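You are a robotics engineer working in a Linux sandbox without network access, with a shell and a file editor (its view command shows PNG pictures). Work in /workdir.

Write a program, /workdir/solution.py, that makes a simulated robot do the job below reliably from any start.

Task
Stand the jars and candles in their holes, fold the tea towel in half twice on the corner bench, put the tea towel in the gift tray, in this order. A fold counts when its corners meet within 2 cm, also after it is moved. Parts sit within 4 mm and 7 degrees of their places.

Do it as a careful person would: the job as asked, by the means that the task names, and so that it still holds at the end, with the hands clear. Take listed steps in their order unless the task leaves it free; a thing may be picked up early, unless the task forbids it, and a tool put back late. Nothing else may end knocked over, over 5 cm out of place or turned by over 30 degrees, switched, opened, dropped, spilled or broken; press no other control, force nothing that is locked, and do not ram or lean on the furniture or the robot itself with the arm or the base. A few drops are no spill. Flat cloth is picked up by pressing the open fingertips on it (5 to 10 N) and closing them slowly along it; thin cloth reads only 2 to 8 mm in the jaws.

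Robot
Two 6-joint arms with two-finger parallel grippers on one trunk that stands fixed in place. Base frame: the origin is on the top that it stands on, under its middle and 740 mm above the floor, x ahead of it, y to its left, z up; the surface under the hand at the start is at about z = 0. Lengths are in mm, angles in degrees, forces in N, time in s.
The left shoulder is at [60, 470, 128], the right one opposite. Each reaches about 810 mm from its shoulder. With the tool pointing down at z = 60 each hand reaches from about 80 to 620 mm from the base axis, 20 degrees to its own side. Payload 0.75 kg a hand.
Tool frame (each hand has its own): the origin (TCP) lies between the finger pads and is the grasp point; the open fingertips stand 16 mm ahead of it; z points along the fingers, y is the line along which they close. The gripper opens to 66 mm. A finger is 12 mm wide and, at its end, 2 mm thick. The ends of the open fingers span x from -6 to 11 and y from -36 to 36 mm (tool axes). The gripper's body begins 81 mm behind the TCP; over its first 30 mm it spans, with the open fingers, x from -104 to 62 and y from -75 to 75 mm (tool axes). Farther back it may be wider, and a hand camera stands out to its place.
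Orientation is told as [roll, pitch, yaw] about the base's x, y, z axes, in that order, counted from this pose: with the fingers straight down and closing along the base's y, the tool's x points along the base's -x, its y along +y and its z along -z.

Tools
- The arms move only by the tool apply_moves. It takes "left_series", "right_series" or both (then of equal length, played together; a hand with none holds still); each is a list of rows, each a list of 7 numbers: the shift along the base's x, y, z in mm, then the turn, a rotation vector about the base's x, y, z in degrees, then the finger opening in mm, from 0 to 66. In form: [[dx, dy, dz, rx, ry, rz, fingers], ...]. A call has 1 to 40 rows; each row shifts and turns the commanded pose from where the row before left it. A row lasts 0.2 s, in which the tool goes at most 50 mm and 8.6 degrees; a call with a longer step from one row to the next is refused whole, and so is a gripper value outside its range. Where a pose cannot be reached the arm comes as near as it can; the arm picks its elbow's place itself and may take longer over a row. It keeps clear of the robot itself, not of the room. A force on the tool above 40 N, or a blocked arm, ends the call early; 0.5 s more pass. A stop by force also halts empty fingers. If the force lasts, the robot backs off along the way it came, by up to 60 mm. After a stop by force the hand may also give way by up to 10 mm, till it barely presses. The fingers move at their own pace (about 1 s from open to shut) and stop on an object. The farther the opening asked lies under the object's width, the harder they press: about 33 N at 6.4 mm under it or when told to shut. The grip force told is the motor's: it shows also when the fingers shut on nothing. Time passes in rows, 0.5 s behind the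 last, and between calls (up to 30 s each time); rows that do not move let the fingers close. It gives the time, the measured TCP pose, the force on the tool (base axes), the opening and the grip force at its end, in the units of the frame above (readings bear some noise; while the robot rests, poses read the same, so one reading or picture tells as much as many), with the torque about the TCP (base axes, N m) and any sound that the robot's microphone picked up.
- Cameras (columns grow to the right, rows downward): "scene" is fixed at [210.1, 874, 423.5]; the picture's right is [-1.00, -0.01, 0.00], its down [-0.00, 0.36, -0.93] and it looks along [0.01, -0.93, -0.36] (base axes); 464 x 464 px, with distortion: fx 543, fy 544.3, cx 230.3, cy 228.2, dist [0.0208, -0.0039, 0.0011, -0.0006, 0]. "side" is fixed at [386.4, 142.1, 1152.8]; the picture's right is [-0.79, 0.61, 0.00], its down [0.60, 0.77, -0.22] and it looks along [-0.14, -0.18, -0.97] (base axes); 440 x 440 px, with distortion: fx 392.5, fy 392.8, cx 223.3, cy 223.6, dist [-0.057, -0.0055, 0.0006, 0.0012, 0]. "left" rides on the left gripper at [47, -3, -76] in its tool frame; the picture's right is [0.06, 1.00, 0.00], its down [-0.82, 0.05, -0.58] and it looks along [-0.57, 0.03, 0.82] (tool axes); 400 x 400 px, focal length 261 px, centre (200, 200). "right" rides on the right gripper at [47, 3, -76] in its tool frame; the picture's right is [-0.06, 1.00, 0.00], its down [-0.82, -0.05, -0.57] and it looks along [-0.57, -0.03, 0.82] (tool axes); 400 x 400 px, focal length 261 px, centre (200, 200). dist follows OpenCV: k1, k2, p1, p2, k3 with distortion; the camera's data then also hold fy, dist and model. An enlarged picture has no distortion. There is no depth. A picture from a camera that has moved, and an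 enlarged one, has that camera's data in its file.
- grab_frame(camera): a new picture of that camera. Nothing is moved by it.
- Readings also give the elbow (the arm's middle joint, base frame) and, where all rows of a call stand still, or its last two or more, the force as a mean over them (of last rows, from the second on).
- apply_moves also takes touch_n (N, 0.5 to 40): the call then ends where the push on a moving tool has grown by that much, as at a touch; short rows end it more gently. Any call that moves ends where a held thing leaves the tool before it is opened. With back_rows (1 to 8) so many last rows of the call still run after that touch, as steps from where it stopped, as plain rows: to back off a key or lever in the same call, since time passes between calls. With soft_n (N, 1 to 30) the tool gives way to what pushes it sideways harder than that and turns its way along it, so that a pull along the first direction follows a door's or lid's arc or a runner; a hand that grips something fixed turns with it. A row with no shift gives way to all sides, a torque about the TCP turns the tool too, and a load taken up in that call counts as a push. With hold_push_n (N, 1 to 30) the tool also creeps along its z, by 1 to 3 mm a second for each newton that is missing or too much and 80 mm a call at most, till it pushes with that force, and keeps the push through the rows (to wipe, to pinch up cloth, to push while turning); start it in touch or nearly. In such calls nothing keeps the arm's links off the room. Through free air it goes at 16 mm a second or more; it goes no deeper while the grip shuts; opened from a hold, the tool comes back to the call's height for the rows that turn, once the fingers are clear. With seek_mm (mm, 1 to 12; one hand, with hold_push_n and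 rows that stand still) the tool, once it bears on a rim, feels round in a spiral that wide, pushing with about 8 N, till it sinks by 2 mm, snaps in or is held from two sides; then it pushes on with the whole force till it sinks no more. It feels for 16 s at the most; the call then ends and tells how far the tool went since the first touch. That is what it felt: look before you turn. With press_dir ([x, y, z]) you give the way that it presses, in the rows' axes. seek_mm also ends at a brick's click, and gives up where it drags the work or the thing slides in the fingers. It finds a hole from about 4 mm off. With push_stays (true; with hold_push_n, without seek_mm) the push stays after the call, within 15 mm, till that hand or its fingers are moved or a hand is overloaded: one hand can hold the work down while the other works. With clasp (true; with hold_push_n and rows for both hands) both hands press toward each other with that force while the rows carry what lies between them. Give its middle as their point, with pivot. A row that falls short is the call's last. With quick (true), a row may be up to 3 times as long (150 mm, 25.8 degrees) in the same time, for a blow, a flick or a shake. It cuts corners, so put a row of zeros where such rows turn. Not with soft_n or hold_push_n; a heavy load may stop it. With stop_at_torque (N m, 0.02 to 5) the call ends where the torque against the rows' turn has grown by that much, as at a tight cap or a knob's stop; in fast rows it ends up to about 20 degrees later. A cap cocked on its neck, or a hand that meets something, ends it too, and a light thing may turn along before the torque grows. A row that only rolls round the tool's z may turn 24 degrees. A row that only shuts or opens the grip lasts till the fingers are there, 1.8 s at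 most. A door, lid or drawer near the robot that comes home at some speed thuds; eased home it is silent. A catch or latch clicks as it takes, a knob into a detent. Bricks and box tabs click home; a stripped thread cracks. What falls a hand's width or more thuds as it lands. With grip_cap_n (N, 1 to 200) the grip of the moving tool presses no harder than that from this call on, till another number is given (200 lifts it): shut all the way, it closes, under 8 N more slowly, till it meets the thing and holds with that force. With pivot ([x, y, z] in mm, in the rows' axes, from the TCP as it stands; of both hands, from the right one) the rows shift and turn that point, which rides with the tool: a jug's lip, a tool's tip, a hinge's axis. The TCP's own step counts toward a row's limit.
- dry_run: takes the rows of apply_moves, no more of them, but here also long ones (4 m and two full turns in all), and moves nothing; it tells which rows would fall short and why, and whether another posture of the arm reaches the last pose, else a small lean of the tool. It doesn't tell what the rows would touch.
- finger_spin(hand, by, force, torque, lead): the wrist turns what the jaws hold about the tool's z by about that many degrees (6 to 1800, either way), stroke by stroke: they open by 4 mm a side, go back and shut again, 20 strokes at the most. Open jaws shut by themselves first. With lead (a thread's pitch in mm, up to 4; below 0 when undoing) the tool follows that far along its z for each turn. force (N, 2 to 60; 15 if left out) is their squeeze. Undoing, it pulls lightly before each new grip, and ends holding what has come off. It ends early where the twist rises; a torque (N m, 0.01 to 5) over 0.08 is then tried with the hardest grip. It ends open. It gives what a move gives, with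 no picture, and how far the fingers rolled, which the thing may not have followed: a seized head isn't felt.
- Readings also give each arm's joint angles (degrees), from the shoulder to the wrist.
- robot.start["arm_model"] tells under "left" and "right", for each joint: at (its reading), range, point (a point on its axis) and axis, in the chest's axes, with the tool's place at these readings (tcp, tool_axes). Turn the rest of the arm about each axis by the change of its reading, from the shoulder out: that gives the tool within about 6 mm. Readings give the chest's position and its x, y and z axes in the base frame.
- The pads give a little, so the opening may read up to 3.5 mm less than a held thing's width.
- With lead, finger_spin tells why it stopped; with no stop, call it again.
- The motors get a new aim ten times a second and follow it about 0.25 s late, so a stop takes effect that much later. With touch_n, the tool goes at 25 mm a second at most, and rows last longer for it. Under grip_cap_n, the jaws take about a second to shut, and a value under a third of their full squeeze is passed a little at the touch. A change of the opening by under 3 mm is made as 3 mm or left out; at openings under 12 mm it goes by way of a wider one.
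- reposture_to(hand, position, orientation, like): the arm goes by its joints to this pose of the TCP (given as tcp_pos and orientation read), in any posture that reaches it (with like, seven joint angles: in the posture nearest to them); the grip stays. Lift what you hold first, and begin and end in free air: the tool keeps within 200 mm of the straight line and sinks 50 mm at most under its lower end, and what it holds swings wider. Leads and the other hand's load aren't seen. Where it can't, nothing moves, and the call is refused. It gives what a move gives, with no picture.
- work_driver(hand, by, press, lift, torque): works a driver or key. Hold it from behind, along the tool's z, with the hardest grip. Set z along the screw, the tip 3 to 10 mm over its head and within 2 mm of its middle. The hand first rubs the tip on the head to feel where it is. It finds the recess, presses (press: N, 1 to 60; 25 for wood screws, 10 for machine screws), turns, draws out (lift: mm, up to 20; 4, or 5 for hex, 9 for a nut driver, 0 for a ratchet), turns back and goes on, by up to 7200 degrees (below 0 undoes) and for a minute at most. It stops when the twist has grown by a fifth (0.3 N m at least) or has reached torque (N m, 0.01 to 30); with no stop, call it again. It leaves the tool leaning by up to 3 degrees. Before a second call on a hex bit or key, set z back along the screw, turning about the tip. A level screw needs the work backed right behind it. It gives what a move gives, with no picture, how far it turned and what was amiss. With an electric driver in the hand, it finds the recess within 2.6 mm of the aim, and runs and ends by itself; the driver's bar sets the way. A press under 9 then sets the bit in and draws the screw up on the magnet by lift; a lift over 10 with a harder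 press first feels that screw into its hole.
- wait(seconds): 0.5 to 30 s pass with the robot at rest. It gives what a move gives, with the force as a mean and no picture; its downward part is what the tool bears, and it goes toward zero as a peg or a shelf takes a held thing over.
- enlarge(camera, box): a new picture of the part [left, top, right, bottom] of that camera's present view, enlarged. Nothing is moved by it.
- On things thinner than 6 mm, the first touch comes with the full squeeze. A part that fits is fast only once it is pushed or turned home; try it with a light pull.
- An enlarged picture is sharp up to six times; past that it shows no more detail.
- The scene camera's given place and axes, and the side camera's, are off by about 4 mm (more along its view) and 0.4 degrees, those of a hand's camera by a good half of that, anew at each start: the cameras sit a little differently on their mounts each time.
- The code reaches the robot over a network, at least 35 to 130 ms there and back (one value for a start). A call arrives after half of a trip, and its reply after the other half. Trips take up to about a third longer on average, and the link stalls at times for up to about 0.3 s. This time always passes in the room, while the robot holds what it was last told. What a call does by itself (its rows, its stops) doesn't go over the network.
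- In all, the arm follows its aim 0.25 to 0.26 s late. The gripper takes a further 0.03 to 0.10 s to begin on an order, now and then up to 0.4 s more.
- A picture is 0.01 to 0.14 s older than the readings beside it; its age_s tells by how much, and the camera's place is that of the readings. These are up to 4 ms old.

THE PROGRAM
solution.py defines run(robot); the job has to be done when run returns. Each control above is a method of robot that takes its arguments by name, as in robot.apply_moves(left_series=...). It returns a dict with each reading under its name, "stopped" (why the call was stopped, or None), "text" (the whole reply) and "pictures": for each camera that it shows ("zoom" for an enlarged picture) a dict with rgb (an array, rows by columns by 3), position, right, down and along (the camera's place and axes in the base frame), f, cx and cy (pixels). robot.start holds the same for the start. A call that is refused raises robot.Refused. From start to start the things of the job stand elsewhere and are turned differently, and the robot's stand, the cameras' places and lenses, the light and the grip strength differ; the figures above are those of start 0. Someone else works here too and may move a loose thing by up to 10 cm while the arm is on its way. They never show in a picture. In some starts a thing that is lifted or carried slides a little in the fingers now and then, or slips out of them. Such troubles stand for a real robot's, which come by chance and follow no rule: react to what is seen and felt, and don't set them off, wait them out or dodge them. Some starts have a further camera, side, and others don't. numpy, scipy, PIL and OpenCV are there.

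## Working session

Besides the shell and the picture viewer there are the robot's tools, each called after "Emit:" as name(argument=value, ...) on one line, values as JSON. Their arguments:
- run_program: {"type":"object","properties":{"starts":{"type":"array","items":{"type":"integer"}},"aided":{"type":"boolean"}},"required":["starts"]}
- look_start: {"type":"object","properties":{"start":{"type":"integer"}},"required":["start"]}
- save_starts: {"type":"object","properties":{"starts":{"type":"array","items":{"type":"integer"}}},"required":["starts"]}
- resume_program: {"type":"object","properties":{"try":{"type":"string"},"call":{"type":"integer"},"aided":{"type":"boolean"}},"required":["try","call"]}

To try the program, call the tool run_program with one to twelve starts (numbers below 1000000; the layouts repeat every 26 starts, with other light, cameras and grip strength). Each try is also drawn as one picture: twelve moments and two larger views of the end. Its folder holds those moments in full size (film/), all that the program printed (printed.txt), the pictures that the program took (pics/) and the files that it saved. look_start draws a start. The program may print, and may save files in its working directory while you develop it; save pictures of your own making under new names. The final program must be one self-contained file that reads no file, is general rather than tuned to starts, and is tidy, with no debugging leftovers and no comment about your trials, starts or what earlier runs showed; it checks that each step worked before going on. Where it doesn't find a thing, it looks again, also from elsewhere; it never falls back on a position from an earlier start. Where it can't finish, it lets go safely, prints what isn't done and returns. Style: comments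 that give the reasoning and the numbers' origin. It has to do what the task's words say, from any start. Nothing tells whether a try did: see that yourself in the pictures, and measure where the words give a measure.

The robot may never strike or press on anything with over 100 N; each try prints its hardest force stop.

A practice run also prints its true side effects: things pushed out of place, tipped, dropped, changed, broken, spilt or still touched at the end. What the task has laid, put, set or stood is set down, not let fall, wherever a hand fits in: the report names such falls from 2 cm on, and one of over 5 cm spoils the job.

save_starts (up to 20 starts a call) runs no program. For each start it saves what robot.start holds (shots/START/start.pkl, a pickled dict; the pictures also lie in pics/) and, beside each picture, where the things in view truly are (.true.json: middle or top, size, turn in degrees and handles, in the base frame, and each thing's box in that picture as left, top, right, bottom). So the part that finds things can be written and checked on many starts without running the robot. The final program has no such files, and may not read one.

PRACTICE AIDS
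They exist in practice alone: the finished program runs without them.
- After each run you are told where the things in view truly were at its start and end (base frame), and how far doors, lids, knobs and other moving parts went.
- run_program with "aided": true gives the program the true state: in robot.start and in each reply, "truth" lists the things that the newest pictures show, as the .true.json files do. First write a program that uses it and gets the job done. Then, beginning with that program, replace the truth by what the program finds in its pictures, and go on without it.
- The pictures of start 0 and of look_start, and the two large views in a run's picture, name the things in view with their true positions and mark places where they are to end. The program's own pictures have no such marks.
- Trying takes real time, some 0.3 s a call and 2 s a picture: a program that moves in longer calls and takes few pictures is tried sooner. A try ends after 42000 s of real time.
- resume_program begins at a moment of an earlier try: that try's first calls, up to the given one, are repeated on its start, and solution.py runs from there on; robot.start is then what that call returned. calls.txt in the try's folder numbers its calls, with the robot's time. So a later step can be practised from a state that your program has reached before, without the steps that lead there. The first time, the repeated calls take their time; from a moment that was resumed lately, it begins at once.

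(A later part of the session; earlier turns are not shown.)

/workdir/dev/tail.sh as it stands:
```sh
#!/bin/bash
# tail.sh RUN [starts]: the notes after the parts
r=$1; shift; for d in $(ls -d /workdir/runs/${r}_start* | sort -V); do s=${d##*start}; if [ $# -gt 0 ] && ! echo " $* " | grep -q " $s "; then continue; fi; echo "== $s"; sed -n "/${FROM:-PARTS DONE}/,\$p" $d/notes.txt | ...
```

```bash
cd /workdir && W=190 dev/tail.sh 102 0 1 5 6 10
```

```text
== 0
#287 t417 PARTS DONE; GAP 65.03366846465688
#292 t420 LOOK [84, 85, 86, 87] (387,120,2) (318,-9,1) (394,-110,1) (404,79,1) gaps [146, 189, 44, 126, 230, 123]
#298 t440 pull_apart Cloth [C1(388,104,0)L54..C1(506,-20,0)L122] -> True  open 0.0 0.0
#303 t446 LOOK [88, 89, 90, 91] (500,148,1) (262,49,1) (150,-73,1) (494,-70,1) gaps [257, 344, 218, 165, 413, 260]
#313 t479 hang_out [C1(498,130,0)L103,C-1(491,-50,0)L327] -> True  open 43.8 44.4
#318 t484 LOOK [92, 93, 94, 95] (451,146,1) (220,134,3) (219,-137,1) (475,-125,4) gaps [231, 256, 272, 271, 365, 363]
#318 t484 FLAT Layer(211,3,0)a1.6n14 shear 2.7
#325 t501 stretch {l:(233,118,0), r:(491,-96,0)} 19.4 -> None  open 0.0 0.0
#330 t507 LOOK [96, 97, 98, 99] (454,142,1) (212,143,3) (221,-133,1) (485,-129,2) gaps [242, 264, 272, 276, 360, 385]
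#340 t539 fold_across Layer(210,10,0)a0.5n14 -> (295,20,0)  open 23.7 23.7
#342 t545 HALF [100] Half(300,23,0)a-179 e1/1 s4/4 c196/196 (400,160,2) (393,161,1) (400,-113,1) (401,-113,3) gaps [7, 2, 273, 274, 273, 274]
#350 t573 HALF [101] Half(335,61,0)a-96 e2/2 s6/1 c198/199 (213,175,2) (213,171,1) (481,136,1) (481,137,3) gaps [4, 2, 270, 270, 270, 270]
#374 t616 fold_over -> True  open 20.4 19.8
#376 t619 QUARTER [102] ('(390,50,0)', -6, 141, 199, np.float64(0.96)) (475,132,3) (468,130,11) (471,135,1) (471,136,3) gaps [10, 2, 5, 11, 5, 10]
#389 t644 take_quarter Quarter -> Scoop  open 0.0 3.6
#394 t662 lay_in_bay Scoop -> Scoop  open 0.0 24.6
#396 t665 QUARTER [103] ('(335,-475,0)', 435, 145, 200, np.float64(0.9)) (273,-391,8) (259,-407,21) (318,-426,8) (305,-419,7) gaps [24, 14, 42, 63, 57, 49]
#396 t665 TRAY BACK [ 326. -426.  354.] [ 330. -426.  353.]
#398 t667 QUARTER [104] ('(335,-475,0)', 436, 145, 200, np.float64(0.9)) (273,-391,8) (259,-407,21) (318,-426,8) (305,-419,7) gaps [24, 14, 42, 63, 57, 49]
== 1
#311 t453 PARTS DONE; GAP 45.53846153846155
#316 t456 LOOK [88, 89, 90, 91] (453,91,2) (379,-39,2) (410,-142,1) (511,25,1) gaps [149, 195, 87, 107, 236, 146]
#322 t476 pull_apart Cloth [C-1(544,23,0)L127..C-1(374,55,0)L79] -> True  open 0.0 0.0
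#327 t483 LOOK [92, 93, 94, 95] (496,108,2) (293,9,2) (135,-108,1) (481,-87,1) gaps [225, 346, 195, 196, 420, 211]
#337 t517 hang_out [C1(498,91,0)L89,C-1(498,-101,0)L272] -> True  open 43.7 44.0
#342 t522 LOOK [96, 97, 98, 99] (465,122,1) (199,95,4) (200,-175,1) (435,-146,1) gaps [267, 236, 269, 270, 398, 337]
#342 t522 FLAT Layer(198,-36,0)a2.8n15 shear 0.7
#352 t556 fold_across Layer(198,-36,0)a2.8n15 -> (295,-26,0)  open 24.1 23.7
#354 t559 HALF [100] Half(299,-25,0)a-179 e-0/0 s11/1 c197/197 (390,114,1) (370,84,1) (389,-173,3) (391,-161,2) gaps [36, 12, 275, 257, 287, 245]
#362 t586 HALF [101] Half(353,8,0)a-96 e2/2 s15/0 c201/198 (223,121,1) (245,103,1) (504,76,3) (490,81,2) gaps [28, 14, 269, 260, 284, 245]
#367 t592 LOOK [102, 103, 104, 105] (223,121,1) (245,103,1) (504,76,3) (490,81,2) gaps [28, 14, 269, 260, 284, 245]
#372 t609 STOP row 7 (right hand): the held thing left the tool; the commanded pose is now the
#385 t642 hang_out [C-1(231,-74,0)L188,C1(460,-110,0)L194] -> True  open 43.7 44.0
#390 t646 LOOK [106, 107, 108, 109] (423,124,1) (255,98,11) (242,-165,1) (420,-151,1) gaps [170, 178, 275, 263, 341, 298]
#400 t679 hang_out [C-1(239,90,0)L265,C1(244,-148,0)L283] -> True  open 44.4 43.7
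#405 t684 LOOK [110, 111, 112, 113] (192,105,1) (468,100,13) (447,-160,3) (210,-169,6) gaps [276, 237, 274, 261, 367, 372]
#405 t684 FLAT Layer(205,-32,0)a2.0n15 shear -1.0
#414 t702 stretch {r:(230,-150,0), l:(473,93,0)} 9.8 -> None  open 0.0 0.0
#419 t708 LOOK [114, 115, 116, 117] (191,102,1) (471,106,12) (443,-157,3) (204,-175,5) gaps [280, 239, 277, 264, 361, 387]
#429 t741 fold_across Layer(200,-38,0)a3.0n13 -> (295,-26,0)  open 23.7 24.1
#431 t745 HALF [118] Half(301,-26,0)a-180 e-1/0 s6/4 c198/197 (389,112,1) (385,99,3) (392,-168,3) (391,-166,1) gaps [13, 3, 278, 267, 280, 265]
#439 t773 HALF [119] Half(351,6,0)a-99 e0/2 s6/1 c199/198 (226,125,1) (235,116,3) (497,69,3) (494,69,1) gaps [12, 3, 273, 266, 276, 263]
#463 t815 fold_over -> True  open 19.6 20.4
#465 t820 QUARTER [120] ('(410,-4,0)', -11, 139, 199, np.float64(0.96)) (485,76,16) (478,69,14) (495,74,3) (492,74,1) gaps [10, 3, 16, 20, 16, 19]
#478 t848 take_quarter Quarter -> Scoop  open 0.0 4.4
#483 t862 lay_in_bay Scoop -> Scoop  open 0.0 23.7
#485 t866 QUARTER [121] ('(455,-379,0)', -25, 179, 252, np.float64(0.7)) (556,-360,8) (533,-358,16) (472,-288,25) (438,-238,25) gaps [24, 60, 170, 93, 111, 153]
#498 t887 TRAY BACK [ 331. -312.   66.] [ 323. -325.   69.]
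#500 t892 QUARTER [126] ('(366,-306,0)', -22, 173, 250, np.float64(0.72)) (464,-277,8) (440,-277,16) (375,-214,26) (332,-174,26) gaps [25, 58, 168, 91, 110, 149]
== 5
#301 t431 PARTS DONE; GAP 61.32636609711204
#306 t434 LOOK [86, 87, 88, 89] (382,89,2) (315,-38,1) (332,-131,1) (457,47,1) gaps [143, 217, 85, 94, 225, 165]
#312 t453 pull_apart Cloth [C-1(461,74,0)L74..C-1(495,42,0)L103] -> True  open 0.0 0.0
#317 t460 LOOK [90, 91, 92, 93] (502,143,2) (290,38,1) (132,-65,1) (472,-19,4) gaps [236, 343, 164, 188, 424, 190]
#327 t493 hang_out [C1(496,124,0)L151,C-1(499,-24,0)L378] -> True  open 43.9 43.9
#332 t498 LOOK [94, 95, 96, 97] (452,159,1) (220,141,3) (219,-131,1) (481,-99,9) gaps [232, 264, 259, 272, 372, 354]
#332 t498 FLAT Layer(209,11,0)a1.8n15 shear 0.8
#342 t531 fold_across Layer(209,11,0)a1.8n15 -> (295,20,0)  open 23.8 23.8
#344 t537 HALF [98] Half(299,15,0)a179 e0/-1 s9/3 c196/195 (403,155,1) (384,145,1) (399,-127,4) (384,-102,3) gaps [21, 29, 257, 272, 282, 247]
#352 t564 HALF [99] Half(329,67,0)a-96 e0/2 s12/2 c200/197 (208,180,1) (215,167,1) (485,142,4) (458,127,3) gaps [14, 30, 255, 271, 279, 246]
#360 t580 HALF [100] Half(335,61,0)a-90 e0/2 s12/2 c200/197 (202,160,1) (208,148,1) (482,152,4) (456,135,3) gaps [13, 31, 255, 274, 280, 248]
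#384 t622 fold_over -> True  open 20.5 20.2
#386 t625 QUARTER [101] ('(396,56,0)', 0, 140, 203, np.float64(0.94)) (463,149,15) (456,129,19) (470,155,3) (445,139,3) gaps [21, 29, 23, 33, 15, 21]
#399 t648 take_quarter Quarter -> Scoop  open 0.0 4.0
#404 t663 lay_in_bay Scoop -> Scoop  open 0.0 24.1
#406 t667 QUARTER [102] ('(442,-419,0)', -32, 156, 207, np.float64(0.85)) (558,-390,7) (536,-395,13) (500,-386,8) (504,-391,8) gaps [23, 6, 54, 37, 58, 32]
#413 t681 TRAY BACK [ 328. -247.   50.] [ 318. -261.   51.]
#415 t684 QUARTER [104] ('(352,-290,0)', -30, 157, 191, np.float64(0.85)) (469,-258,7) (445,-258,14) (414,-265,8) (418,-261,11) gaps [25, 6, 51, 32, 55, 27]
== 6
#285 t419 PARTS DONE; GAP 43.53846153846155
#290 t422 LOOK [83, 84, 85, 86] (426,79,2) (348,-48,1) (391,-160,1) (483,32,1) gaps [149, 212, 73, 119, 241, 156]
#296 t443 pull_apart Cloth [C1(380,-143,0)L63..C-1(337,45,0)L87] -> True  open 0.0 0.0
#301 t450 LOOK [87, 88, 89, 90] (492,117,2) (279,13,1) (132,-99,1) (480,-107,1) gaps [237, 348, 224, 184, 419, 234]
#311 t485 hang_out [C1(495,102,0)L102,C-1(478,-87,0)L225] -> True  open 43.5 44.5
#316 t490 LOOK [91, 92, 93, 94] (468,137,5) (216,116,3) (214,-155,1) (457,-134,1) gaps [252, 243, 271, 271, 387, 347]
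#316 t490 FLAT Layer(211,-18,0)a2.8n14 shear 3.1
#323 t506 stretch {l:(231,97,0), r:(494,-112,0)} 21.7 -> None  open 0.0 0.0
#328 t513 LOOK [95, 96, 97, 98] (468,134,5) (207,126,3) (219,-148,1) (463,-136,1) gaps [261, 244, 270, 274, 376, 366]
#338 t546 fold_across Layer(210,-7,0)a1.5n15 -> (295,-8,0)  open 23.8 24.1
#340 t552 HALF [99] Half(303,-5,0)a179 e-0/0 s3/4 c196/197 (395,126,4) (396,128,1) (390,-146,1) (391,-145,2) gaps [3, 1, 271, 274, 272, 273]
#348 t581 HALF [100] Half(352,20,0)a-100 e1/1 s5/2 c199/198 (234,139,3) (235,141,1) (497,75,1) (496,78,2) gaps [3, 3, 269, 270, 270, 268]
#372 t624 fold_over -> True  open 20.4 19.7
#374 t629 QUARTER [101] ('(407,7,0)', -9, 142, 198, np.float64(0.94)) (487,83,3) (483,84,12) (488,83,1) (486,85,2) gaps [9, 3, 2, 12, 2, 10]
#387 t659 take_quarter Quarter -> Scoop  open 0.0 4.1
#392 t676 lay_in_bay Scoop -> Scoop  open 0.0 24.1
#394 t679 QUARTER [102] ('(385,-421,0)', 211, 160, 239, np.float64(0.79)) (340,-501,7) (373,-496,7) (415,-548,1) (414,-539,7) gaps [33, 10, 83, 67, 88, 59]
#394 t679 TRAY BACK [ 382. -393.  302.] [ 401. -381.  302.]
#396 t681 QUARTER [103] ('(386,-421,0)', 211, 160, 239, np.float64(0.79)) (340,-501,7) (373,-496,7) (415,-548,1) (414,-539,7) gaps [33, 10, 83, 67, 88, 59]
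== 10
#305 t453 PARTS DONE; GAP 46.911454525584865
#310 t456 LOOK [86, 87, 88, 89] (440,201,1) (372,74,3) (413,-23,1) (511,130,22) gaps [144, 182, 102, 105, 225, 151]
#316 t477 pull_apart Cloth [C1(448,182,0)L43..C1(361,106,0)L124] -> True  open 0.0 0.0
#321 t485 LOOK [90, 91, 92, 93] (494,178,2) (301,105,2) (127,-27,1) (483,7,1) gaps [206, 357, 171, 218, 420, 206]
#338 t545 hang_out [C1(500,158,0)L95,C-1(479,13,0)L146] -> True  open 44.1 44.3
#343 t550 LOOK [94, 95, 96, 97] (466,190,1) (203,162,4) (209,-109,1) (470,-83,1) gaps [264, 262, 273, 271, 394, 362]
#343 t550 FLAT Layer(203,29,0)a3.2n15 shear 3.2
#352 t569 stretch {l:(223,144,0), r:(487,-66,0)} 22.5 -> None  open 0.0 0.0
#357 t575 LOOK [98, 99, 100, 101] (462,184,1) (197,168,3) (218,-102,1) (479,-87,1) gaps [265, 261, 271, 270, 375, 380]
#367 t606 fold_across Layer(208,36,0)a1.9n15 -> (295,48,0)  open 23.8 23.6
#369 t610 HALF [102] Half(292,57,0)a-176 e2/0 s12/2 c196/184 (376,203,2) (380,173,1) (396,-85,2) (395,-70,3) gaps [30, 15, 273, 258, 288, 243]
#374 t616 LOOK [103, 104, 105, 106] (376,203,2) (380,173,1) (396,-85,2) (395,-70,3) gaps [30, 15, 273, 258, 288, 243]
#384 t648 hang_out [C-1(203,164,0)L183,C1(198,-68,0)L194] -> True  open 44.3 43.9
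#389 t653 LOOK [107, 108, 109, 110] (438,185,1) (243,143,12) (263,-119,1) (456,-90,2) gaps [199, 195, 275, 262, 350, 315]
#399 t687 hang_out [C-1(235,134,0)L307,C1(259,-102,0)L206] -> True  open 43.9 43.6
#404 t692 LOOK [111, 112, 113, 114] (215,185,1) (455,165,13) (458,-87,3) (224,-89,1) gaps [241, 234, 274, 252, 364, 343]
#404 t692 FLAT Layer(221,48,0)a-0.7n10 shear -0.3
#414 t724 fold_across Layer(221,48,0)a-0.7n10 -> (295,48,0)  open 23.6 23.9
#416 t727 HALF [115] Half(303,53,0)a179 e2/2 s5/7 c196/196 (397,194,1) (396,178,3) (395,-88,3) (393,-79,1) gaps [16, 9, 273, 266, 282, 257]
#424 t754 HALF [116] Half(324,55,0)a-97 e2/6 s5/-1 c196/197 (204,176,1) (218,166,3) (469,133,3) (460,132,1) gaps [17, 9, 259, 253, 268, 244]
#432 t770 HALF [117] Half(334,63,0)a-91 e2/3 s6/1 c196/198 (197,168,1) (212,161,3) (473,154,3) (464,152,1) gaps [16, 9, 267, 261, 276, 252]
#439 t784 STOP row 4 (right hand): the held thing left the tool; the commanded pose is now the
#456 t809 fold_over -> False  open 44.3 44.5
#458 t813 HALF [118] Half(335,100,0)a-114 e1/1 s5/2 c196/195 (246,248,1) (252,237,3) (499,129,3) (491,131,1) gaps [12, 8, 271, 269, 279, 261]
#483 t850 fold_over -> True  open 20.2 19.6
#485 t853 QUARTER [119] ('(326,69,0)', -36, 244, 124, np.float64(0.77)) (247,248,1) (253,238,3) (497,128,3) (489,129,1) gaps [11, 8, 269, 267, 277, 259]
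#485 t853 TROUBLE bad quarter
```

```bash
cd /workdir && cat src/85_fold.py src/88_stow.py src/72_stack_sight.py
```

```text
# ---------------------------------------------------------------- folding

# Half the size of the towel after one fold and after two: across the stripes, and along them.
HALF_SIZE, QUARTER_SIZE = vec(WIDTH / 2, LENGTH / 4), vec(WIDTH / 4, LENGTH / 4)


class Flap:
    """The hands' poses for the second fold, which turns the near side of the half over to the far one.

    `place` tells where the cloth lies that is so far along from the crease and across from the near
    edge; `angle` points across. The fingers are rolled toward the cloth that hangs from them."""

    # How far along, and how deep, each hand holds the edge.
    GRIPS = {LEFT: (165, 28), RIGHT: (9, 20)}

    def __init__(self, place, angle):
        self.place, self.angle = place, angle

    def right(self, along, across, height, roll, lean=25):
        return tipped(RIGHT, self.place(along, across) + height * UP, self.angle, roll, [lean])

    def under(self, along, across, height=3, opening=50, roll=55):
        """The left hand with one finger under the edge."""
        return tipped(LEFT, self.place(along, across) + height * UP, self.angle, roll, [25], opening)

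    def swung(self, angle, height=None, beyond=0, opening=0):
        """Both hands with the edge swung over by that angle. The cloth's bend takes 18 mm off the way."""
        poses = {}
        # The left hand stands up early on the way, or its wrist would pass through the straight posture.
        for hand, first_roll, leans in ((LEFT, 45, (25, 14, 18, 30)), (RIGHT, 10, (25, 28, 32, 35))):
            along, depth = self.GRIPS[hand]
            start, end = self.place(along, depth), self.place(along, WIDTH - depth)
            out, up, _ = toward(angle)
            place = start + (1 - out) / 2 * (end - start) + (beyond - 18 * angle / 180) * toward(self.angle)
            poses[hand] = tipped(hand, place + (height or 10 + 0.4 * up * norm(end - start)) * UP, self.angle,
                                 np.interp(angle, (0, 90, 180), (first_roll, 0, -32)),
                                 np.interp(angle, (0, 30, 75, 180), leans) + np.arange(0, 19, 2), opening)
        return poses

    def raised_edge(self):
        """The right hand holding the edge up, and the left one about to reach under it."""
        return {RIGHT: self.right(17, 24, 33, -15, 30), LEFT: self.under(64, -10, opening=66)}

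    def key_steps(self):
        return [{RIGHT: self.right(9, 2, 2, 2, 15)}, self.raised_edge(), {LEFT: self.under(165, 28)},
                *map(self.swung, (15, 30, 45, 90)), self.swung(180, 11), self.swung(180, 12, 35, 20)]


class Folder(Spreader):
    """Folds the flat towel twice."""

    def stretch(self, spots, by):
        """Presses the two hands on these spots and moves them apart by that much, as measured."""
        out = {hand: unit(spots[hand] - spots[OTHER[hand]]) for hand in HANDS}
        if not self.press_on({hand: [spots[hand], spots[hand] + by / 2 * out[hand]] for hand in HANDS}, 5):
            return
        goals = {hand: self.tip(hand) @ out[hand] + by / 2 for hand in HANDS}
        for _ in range(4):
            left = {hand: max(goals[hand] - self.tip(hand) @ out[hand], 0) for hand in HANDS}
            if sum(left.values()) < 1:
                break
            self.body.shift({hand: left[hand] * out[hand] for hand in HANDS}, rows=3, hold_push_n=5)
        self.lift_off(HANDS)

    def unshear(self, layer):
        """Takes out the shear by which the towel's ends would miss each other; gives its layer, or None.

        The weave keeps a shear even as it hangs. A pull along the shorter diagonal undoes it
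        between the fingers; the first 4 mm of the pull spring back."""
        first, far = layer.shear, layer.own[:, 0].max() - 15
        for _ in range(3):
            miss = np.radians(first * LENGTH + (layer.shear - first) * (far - 20))
            if abs(miss) < 6:
                break
            hand = LEFT if miss > 0 else RIGHT
            self.stretch({hand: layer.at(20, 115 * SIDE[hand]), OTHER[hand]: layer.at(far, -115 * SIDE[hand])},
                         4 + 0.85 * abs(miss))
            if not (layer := self.flat_layer(self.look())):
                break
        return layer

    def fold_across(self, layer):
        """The first fold: hangs the towel from its middle line and lays it down toward the robot.

        The near half comes to lie below."""
        u = LENGTH / 2 + 1
        edges = {hand: layer.at(u, SIDE[hand] * WIDTH / 2) for hand in HANDS}
        poses = self.take_up({hand: self.edge_grips(edges[hand], -SIDE[hand] * layer.v) for hand in HANDS}, again=0)
        if not poses:
            return None
        spans = {hand: (0, self.held_span(hand, poses[hand], edges[hand])) for hand in HANDS}
        start = (layer.at(u, 0) - self.lane_middle) @ toward(self.lane_angle)
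        pose = lambda place, roll=0: self.facing_poses(place, self.lane_angle, spans, roll)
        # The hems first trail along the bench, so that no corner tucks under. The fingers end tipped
        # toward the cloth, so that the ridge in them is laid flat too.
        laying = lambda middle: [pose(middle + along * toward(self.lane_angle) + height * UP, roll) for along, height, roll in (
            (180, 215, 0), (178, 186, 0), (135, 169, 0), (95, 156, 0), (62, 136, 0), (30, 108, 0), (-15, 62, 0),
            (-50, 30, 20), (-80, 14, 45), (-103, 36, 45))]
        middles = [self.in_lane(along, across) for along in range(-95, 46, 10) for across in range(-24, 25, 6)]
        costs = self.site.crowding(middles, self.lane_angle + 90, HALF_SIZE + [6, 10]) + [
            0.01 * norm(middle - self.in_lane(-25, 0)) for middle in middles]
        middle = cheapest(middles, costs, lambda middle: self.site.lack(laying(middle)[-3:], 24))
        steps = laying(middle)
        self.carry([pose(self.in_lane(start, 0, 150)), pose(self.in_lane(start, 0, 215)), steps[0]], speed=110, rest=4)
        self.carry(steps[1:-1], speed=100)
        self.body.fingers(HANDS, [24])
        self.carry([steps[-1], pose(middle - 103 * toward(self.lane_angle) + 100 * UP, 10)], speed=100)
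        return middle

    def measure_half(self, middle, angle):
        """The half that should lie there, with its open end to the left of `angle`."""
        picture = self.look_over(LEFT, rectangle(middle, angle, HALF_SIZE + 20, 3))
        top = top_layer(Cloth([picture], 4.0), toward(angle - 90))
        return top and Half(top, picture)

    def slide_to(self, half, start, goal, handles):
        """Presses both hands on the folded towel and draws it from one pose to another."""
        way = self.site.way_for(half, start, goal, handles)
        # The fingers part a little as they go, which keeps the cloth between them taut.
        return self.drag({hand: [middle + turn_z(angle) @ (handle + 5 * i / len(way) * unit(handle)) + 3 * UP
                                 for i, (middle, angle) in enumerate(way)] for hand, handle in handles.items()})

    def flap_lack(self, middle, angle):
        """How far the hands fall short of making the second fold on a half that lies so."""
        def place(along, across):
            return middle + turn_z(angle) @ vec(vec(across, along) - HALF_SIZE, 0)

        return self.site.lack(Flap(place, angle).key_steps(), 40)

    def turn_half(self, half):
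        """Turns the half so that a stripe faces the robot, at a place where the hands can fold it; gives it, or None."""
        poses = [(vec(x, y, 0), angle) for x in range(270, 371, 10) for y in range(-20, 221, 10) for angle in range(-30, 31, 5)]
        costs = [self.site.crowding(middle, angle, HALF_SIZE + [0, 15]) + 0.03 * abs(angle - 5) + 0.01 * norm(middle - [315, 60, 0])
                 for middle, angle in poses]
        goal = cheapest(poses, costs, lambda pose: max(self.flap_lack(pose[0], pose[1] + off) for off in (-6, 6)))
        # At these corners the fingers pull most of the cloth after them, and push little ahead.
        handles = {hand: SIDE[hand] * vec(-100, 62, 0) for hand in HANDS}
        for _ in range(3):
            start = half.middle, half.top.angle + 90
            slid = self.slide_to(HALF_SIZE, start, goal, handles)
            half = self.measure_half(*(goal if slid else start))
            if not half or self.flap_lack(half.middle, half.top.angle + 90) < 4:
                return half
        return None

    def fold_once(self):
        """Spreads the towel, folds it in half and turns it for the second fold; gives the half if it is neat."""
        layer = self.unshear(self.spread())
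        middle = layer and self.fold_across(layer)
        half = middle is not None and self.measure_half(middle, self.lane_angle - 90)
        half = half and half.neat and self.turn_half(half)
        return half if half and half.neat else None

    def fold_over(self, half):
        """The second fold: takes the near edge at both ends and turns it over; says whether both hands held it.

        The right hand sweeps the edge up at the crease, where the layers are one. That opens
        the way for a finger of the left hand, which runs along under both layers to the corner."""
        body, top = self.body, half.top
        crease = np.nan_to_num(half.crease[-1], nan=LENGTH / 2)
        flap = Flap(lambda along, across: top.at(crease - along, across - WIDTH / 2), top.angle + 90)
        self.touch_down({RIGHT: flap.right(9, 2, 2, 2.15, 15)}, 40, 6)
        openings = [*range(40, 11, -4), 0]
        if body.apply({RIGHT: [vec(top.v * (before - opening) / 2, 0, 0, 0, opening).tolist()
                               for before, opening in zip(openings, openings[1:])]}, hold_push_n=6):
            body.fingers([RIGHT], [0, 0])
        if self.empty([RIGHT]):
            self.let_go([RIGHT])
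            return False
        poses = flap.raised_edge()
        self.carry([{RIGHT: poses[RIGHT]}], speed=80)
        # Wide open, the upper finger comes down well above the raised edge and beyond it.
        body.travel({LEFT: flap.under(100, -20, 50, 66)}, opening=66, height=100)
        self.carry([{LEFT: lifted(poses[LEFT], 14)}])
        body.settle({LEFT: poses[LEFT]}, speed=60)
        self.carry([{LEFT: flap.under(64, 30, opening=66)}], speed=60)
        self.carry([{LEFT: flap.under(110, 30, opening=66), RIGHT: flap.right(9, 20, 20, 10)}], speed=60, rest=0)
        self.carry([{LEFT: flap.under(165, 28, opening=66)}], speed=60)
        for opening, roll in ((53, 55), (40, 53), (30, 50), (20, 47), (12, 45), (0, 45)):
            self.carry([{LEFT: flap.under(165, 28, 5, opening, roll)}], opening=opening, rest=0)
        body.fingers([LEFT], [0, 0])
        if self.empty(HANDS):
            self.let_go(HANDS)
            return False
        self.carry([flap.swung(angle) for angle in range(15, 151, 15)], speed=100, rest=0)
        self.carry([flap.swung(165), flap.swung(180, 11)], speed=60)
        self.carry([flap.swung(180, 11, 0, 20)], opening=20)
        self.carry([flap.swung(180, 12, 35, 20), flap.swung(180, 70, 40, 20)], speed=50)
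        return True


# ---------------------------------------------------------------- putting the towel in the tray

class Scoop:
    """The right hand's poses for taking the folded towel by its first crease, which encloses all layers.

    `edge` is the middle of that crease and `angle` points from there along the towel. `side` is
    the way the hand faces, which stays so till it lets go."""

    DEPTH, OPENING = 30, 30
    HANG = LENGTH / 2 - DEPTH

    def __init__(self, edge, angle, side):
        self.edge, self.angle, self.side = edge, angle, side

    def pose(self, along, height, roll, opening=0):
        place = self.edge + along * toward(self.angle) + height * UP
        outward = np.sign(toward(self.angle - 90 * self.side) @ (place - SHOULDER[RIGHT]))
        return {RIGHT: tipped(RIGHT, place, self.angle, roll, outward * np.arange(0, 41, 5), opening, self.side)}

    def under(self, along, height):
        return self.pose(along, height, 35, self.OPENING)

    def lifting(self):
        """Up and over the towel, so that it is hardly dragged."""
        return [self.pose(self.DEPTH + share * self.HANG, height * self.HANG, roll)
                for share, height, roll in ((0.1, 0.2, 30), (0.3, 0.6, 30), (0.3, 0.95, 30), (0.1, 1.5, 25))]

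    def laying(self):
        """Down till the open end trails, and back to lay the crease at `edge`."""
        return [self.pose(self.DEPTH + share * self.HANG, TRAY_FLOOR + height * self.HANG, roll) for share, height, roll in (
            (1.0, 1.55, 0), (1.0, 1.04, 0), (0.75, 0.92, 0), (0.5, 0.75, 10), (0.3, 0.52, 20), (0.12, 0.25, 30), (0, 0.08, 30))]

    def leaving(self):
        return [self.pose(self.DEPTH - 12, 32, 30), self.pose(self.DEPTH - 35, 90, 20)]


class Packer(Folder):
    """Carries the folded towel into the tray's bay."""

    def measure_quarter(self, middle, angle, hand=LEFT, height=6.0):
        """The folded towel that should lie there, with its open end to the left of `angle`."""
        picture = self.look_over(hand, rectangle(middle, angle, QUARTER_SIZE + 30, 3))
        cloth = Cloth([picture], height)
        return Quarter(cloth, picture, angle) if cloth.mask.any() else None

    def bay_scoop(self, side):
        """The better of the two ways round in which the towel fits the bay, and how far it falls short."""
        tray = self.eyes.tray
        scoops = [Scoop(tray.to_base(BAY_MIDDLE, 0) - LENGTH / 4 * toward(angle), angle, side)
                  for angle in (tray.pose[2], tray.pose[2] + 180)]
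        return min(((scoop, self.site.lack(scoop.laying() + scoop.leaving(), 10)) for scoop in scoops), key=lambda entry: entry[1])

    def anchor_ways(self, middle, angle):
        """Ways for the left hand to hold the open end down."""
        place = middle + turn_z(angle) @ vec(-20, 50, 7)
        return [(0.2 * lean, [tip_at(place, tool_axes(yaw, lean))]) for yaw in range(-120, 1, 30) for lean in (20, 35)]

    def take_quarter(self, quarter):
        """Slides a finger under the crease and grips all layers; gives the scoop, or None."""
        def scoop_at(middle, angle, side):
            return Scoop(middle - LENGTH / 4 * toward(angle + 90), angle + 90, side)

        def lack(choice):
            scoop = scoop_at(*choice)
            return self.site.lack([scoop.under(-15, 0), scoop.under(30, 4), *scoop.lifting()], 30) + in_bay[choice[2]]

        in_bay = {side: self.bay_scoop(side)[1] for side in (1, -1)}
        choices = [(quarter.middle + [x, y, 0], quarter.angle + turned, side) for x in range(-160, 41, 20)
                   for y in range(-60, 101, 20) for turned in (-30, -15, 0, 15, 30) for side in (1, -1)]
        costs = [0.5 * self.site.crowding(middle, angle, QUARTER_SIZE) + 3 * (moved > 0) + 0.02 * moved
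                 for middle, angle, _ in choices for moved in [norm(middle - quarter.middle) + 2 * abs(angle - quarter.angle)]]
        middle, angle, side = cheapest(choices, costs, lack)
        if norm(middle - quarter.middle) + abs(angle - quarter.angle) > 0:
            self.slide_to(QUARTER_SIZE, (quarter.middle, quarter.angle), (middle, angle),
                          {hand: vec(0, 72 * SIDE[hand], 0) for hand in HANDS})
            quarter = self.measure_quarter(middle, angle)
        body, scoop = self.body, Scoop(quarter.crease, quarter.angle + 90, side)
        inside = scoop.under(scoop.DEPTH, 4)[RIGHT]
        paths, _ = self.site.best_ways({LEFT: self.anchor_ways(quarter.middle, quarter.angle), RIGHT: [(0, [inside])]}, 10)
        self.touch_down({LEFT: paths[LEFT][0]}, 0, 4)
        pressing = dict(hold_push_n=3, press_dir=[0, 0, -1])
        body.travel(scoop.under(-15, 50), opening=scoop.OPENING, height=100)
        self.carry([scoop.under(-15, 12)], speed=100)
        self.carry([scoop.under(-15, -1)], speed=40, bearing=True)
        body.fingers([RIGHT], [scoop.OPENING] * 2, **pressing)
        body.shift({RIGHT: (15 + scoop.DEPTH) * toward(scoop.angle)}, rows=8, **pressing)
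        self.carry([{RIGHT: inside}], speed=60, rest=0, bearing=True)
        # The jaws shut about the lower finger.
        down = -np.sign(inside[1][2, 1]) * inside[1][:, 1]
        body.apply({RIGHT: [vec(down * scoop.OPENING / 6, 0, 0, 0, scoop.OPENING * left / 3).tolist() for left in (2, 1, 0)]
                    + [[0] * 7] * 2}, bearing=True)
        self.lift_off([LEFT], 60)
        if self.empty([RIGHT]):
            self.let_go([RIGHT])
            return None
        body.park([LEFT])
        return scoop

    def lay_in_bay(self, scoop):
        body, bay = self.body, self.bay_scoop(scoop.side)[0]
        self.carry(scoop.lifting(), speed=100)
        steps = bay.laying()
        body.travel(steps[0], speed=140, rest=4)
        self.carry(steps[1:], speed=90)
        body.fingers([RIGHT], [24])
        self.carry(bay.leaving(), speed=60)
        return bay


# ---------------------------------------------------------------- measuring the folded towel

def cloth_end(picture, starts, way):
    """How far toward `way` the cloth goes on from `starts`, which lie on white; layers below count too.

    The end is the outermost step down from white, in blue, in which bench, board and tray are all
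    darker than the towel by a fifth or more. Shade is no such step, as it comes on slowly."""
    steps = np.arange(0, 56, 0.5)
    pixels = picture.lens.pixels(raised(starts[:, None] + steps[:, None] * way, 2.0))
    ends = []
    for blue in sample(blur(picture.rgb[..., 2], 0.7), pixels):
        white = np.percentile(blue[:12], 75)
        inner, outer = blue[:-8], ndimage.maximum_filter1d(blue, 7)[8:]
        falls = np.flatnonzero((inner > 0.85 * white) & (outer < 0.88 * inner))
        if len(falls):
            last = max(falls[-1] - 3, 0)
            ends.append(steps[last + np.convolve(blue[last:last + 12], [-1, -1, 0, 1, 1], "valid").argmax() + 2])
    return float(np.median(ends)) if len(ends) > len(starts) / 2 else np.nan


class Half:
    """The towel folded once: its top layer, counted from the open end, and what shows of the one below.

    For each side (the sign of v), `end_gap` and `side_gap` tell how far the lower layer stands out
    at that corner, and `crease` at which u the fold lies."""

    def __init__(self, top, picture):
        self.top, self.end_gap, self.side_gap, self.crease = top, {}, {}, {}
        for side in (1, -1):
            # These lines run on white, to either side of the stripe.
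            vs = side * vec(np.arange(95, 108, 2), 124, 126, 128)
            self.end_gap[side] = cloth_end(picture, top.at(12, vs), -top.u) - 12
            self.crease[side] = cloth_end(picture, top.at(175, vs), top.u) + 175
            self.side_gap[side] = cloth_end(picture, top.at(np.arange(10, 50, 3), side * 125), side * top.v) + 125 - WIDTH / 2
        self.middle = top.at(LENGTH / 4, 0)
        # A lower layer that ends short is hidden, but then the crease lies beyond the middle.
        misses = [*self.end_gap.values(), *self.side_gap.values(), *(2 * abs(u - LENGTH / 2 - 1) for u in self.crease.values())]
        self.neat = len(top.own) >= 7 and np.nanmax(misses) < 14


class Quarter:
    """The towel folded twice, as the rectangle round its outline; its open end lies to the left of `angle`."""

    def __init__(self, cloth, picture, near_angle):
        middle, size, angle = cv2.minAreaRect(cloth.rim[:, :2].astype(np.float32))
        quarters = round((near_angle - angle) / 90)
        self.middle, self.angle = vec(middle, 0), angle + 90 * quarters
        self.width, self.length = size[::-1] if quarters % 2 else size
        self.fill = cloth.mask.sum() / (self.width * self.length)
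        inward = toward(self.angle + 90)
        self.crease = self.middle - cloth.reach(self.middle, -inward) * inward
        # Layers that miss each other by 2 cm make the outline 1 cm larger than that of a neat towel.
        self.neat = abs(self.width - 142) < 10 and abs(self.length - 201) < 11 and self.fill > 0.88
```

```bash
cd /workdir && cat dev/pics.py; ls runs/102_start0 | head -30; ls runs/102_start0/film; python3 dev/pics.py 102 4 400 0:102,103 1:120,121 5:101,102 6:101,102
```

```text
# pics.py RUN cols size [RUN/]start:n-m,k ...: raw pictures of a run
import sys,cv2,numpy as np,glob,os
run,cols,size=sys.argv[1],int(sys.argv[2]),int(sys.argv[3]); ims=[]
if os.path.exists('/workdir/viz/a.png'): os.remove('/workdir/viz/a.png')
for a in sys.argv[4:]:
    if '/' in a: run,a=a.split('/')
    r=run
    if ':' in a: s,a=a.split(':'); r=f'{run}_start{s}'
    r=glob.glob(f'/workdir/runs/{r}' if 'start' in r else f'/workdir/runs/{r}_*')[0]
    for rng in a.split(','):
      lo,hi=(rng.split('-')+[rng])[:2]
      for n in range(int(lo),int(hi)+1):
        if not os.path.exists(f'{r}/p{n:03d}.png'): continue
        im=cv2.resize(cv2.imread(f'{r}/p{n:03d}.png'),(size,size),interpolation=cv2.INTER_AREA); cv2.putText(im,f"{r.split('start')[-1]}:{n}",(4,14),0,.5,(0,255,255),2); ims.append(im)
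ims+=[ims[0]*0]*(-len(ims)%cols); cv2.imwrite('/workdir/viz/a.png',np.vstack([np.hstack(ims[i:i+cols]) for i in range(0,len(ims),cols)]))
cal.pkl
calls.txt
film
film.png
k001.pkl
k002.pkl
k003.pkl
k004.pkl
k005.pkl
k006.pkl
k007.pkl
k008.pkl
k009.pkl
k010.pkl
k011.pkl
k012.pkl
k013.pkl
k014.pkl
k015.pkl
k016.pkl
k017.pkl
k018.pkl
k019.pkl
k020.pkl
k021.pkl
k022.pkl
k023.pkl
k024.pkl
k025.pkl
k026.pkl
00_0s.png
01_32s.png
02_63s.png
03_102s.png
04_130s.png
05_166s.png
06_209s.png
07_262s.png
08_325s.png
09_453s.png
10_568s.png
11_667s.png
```

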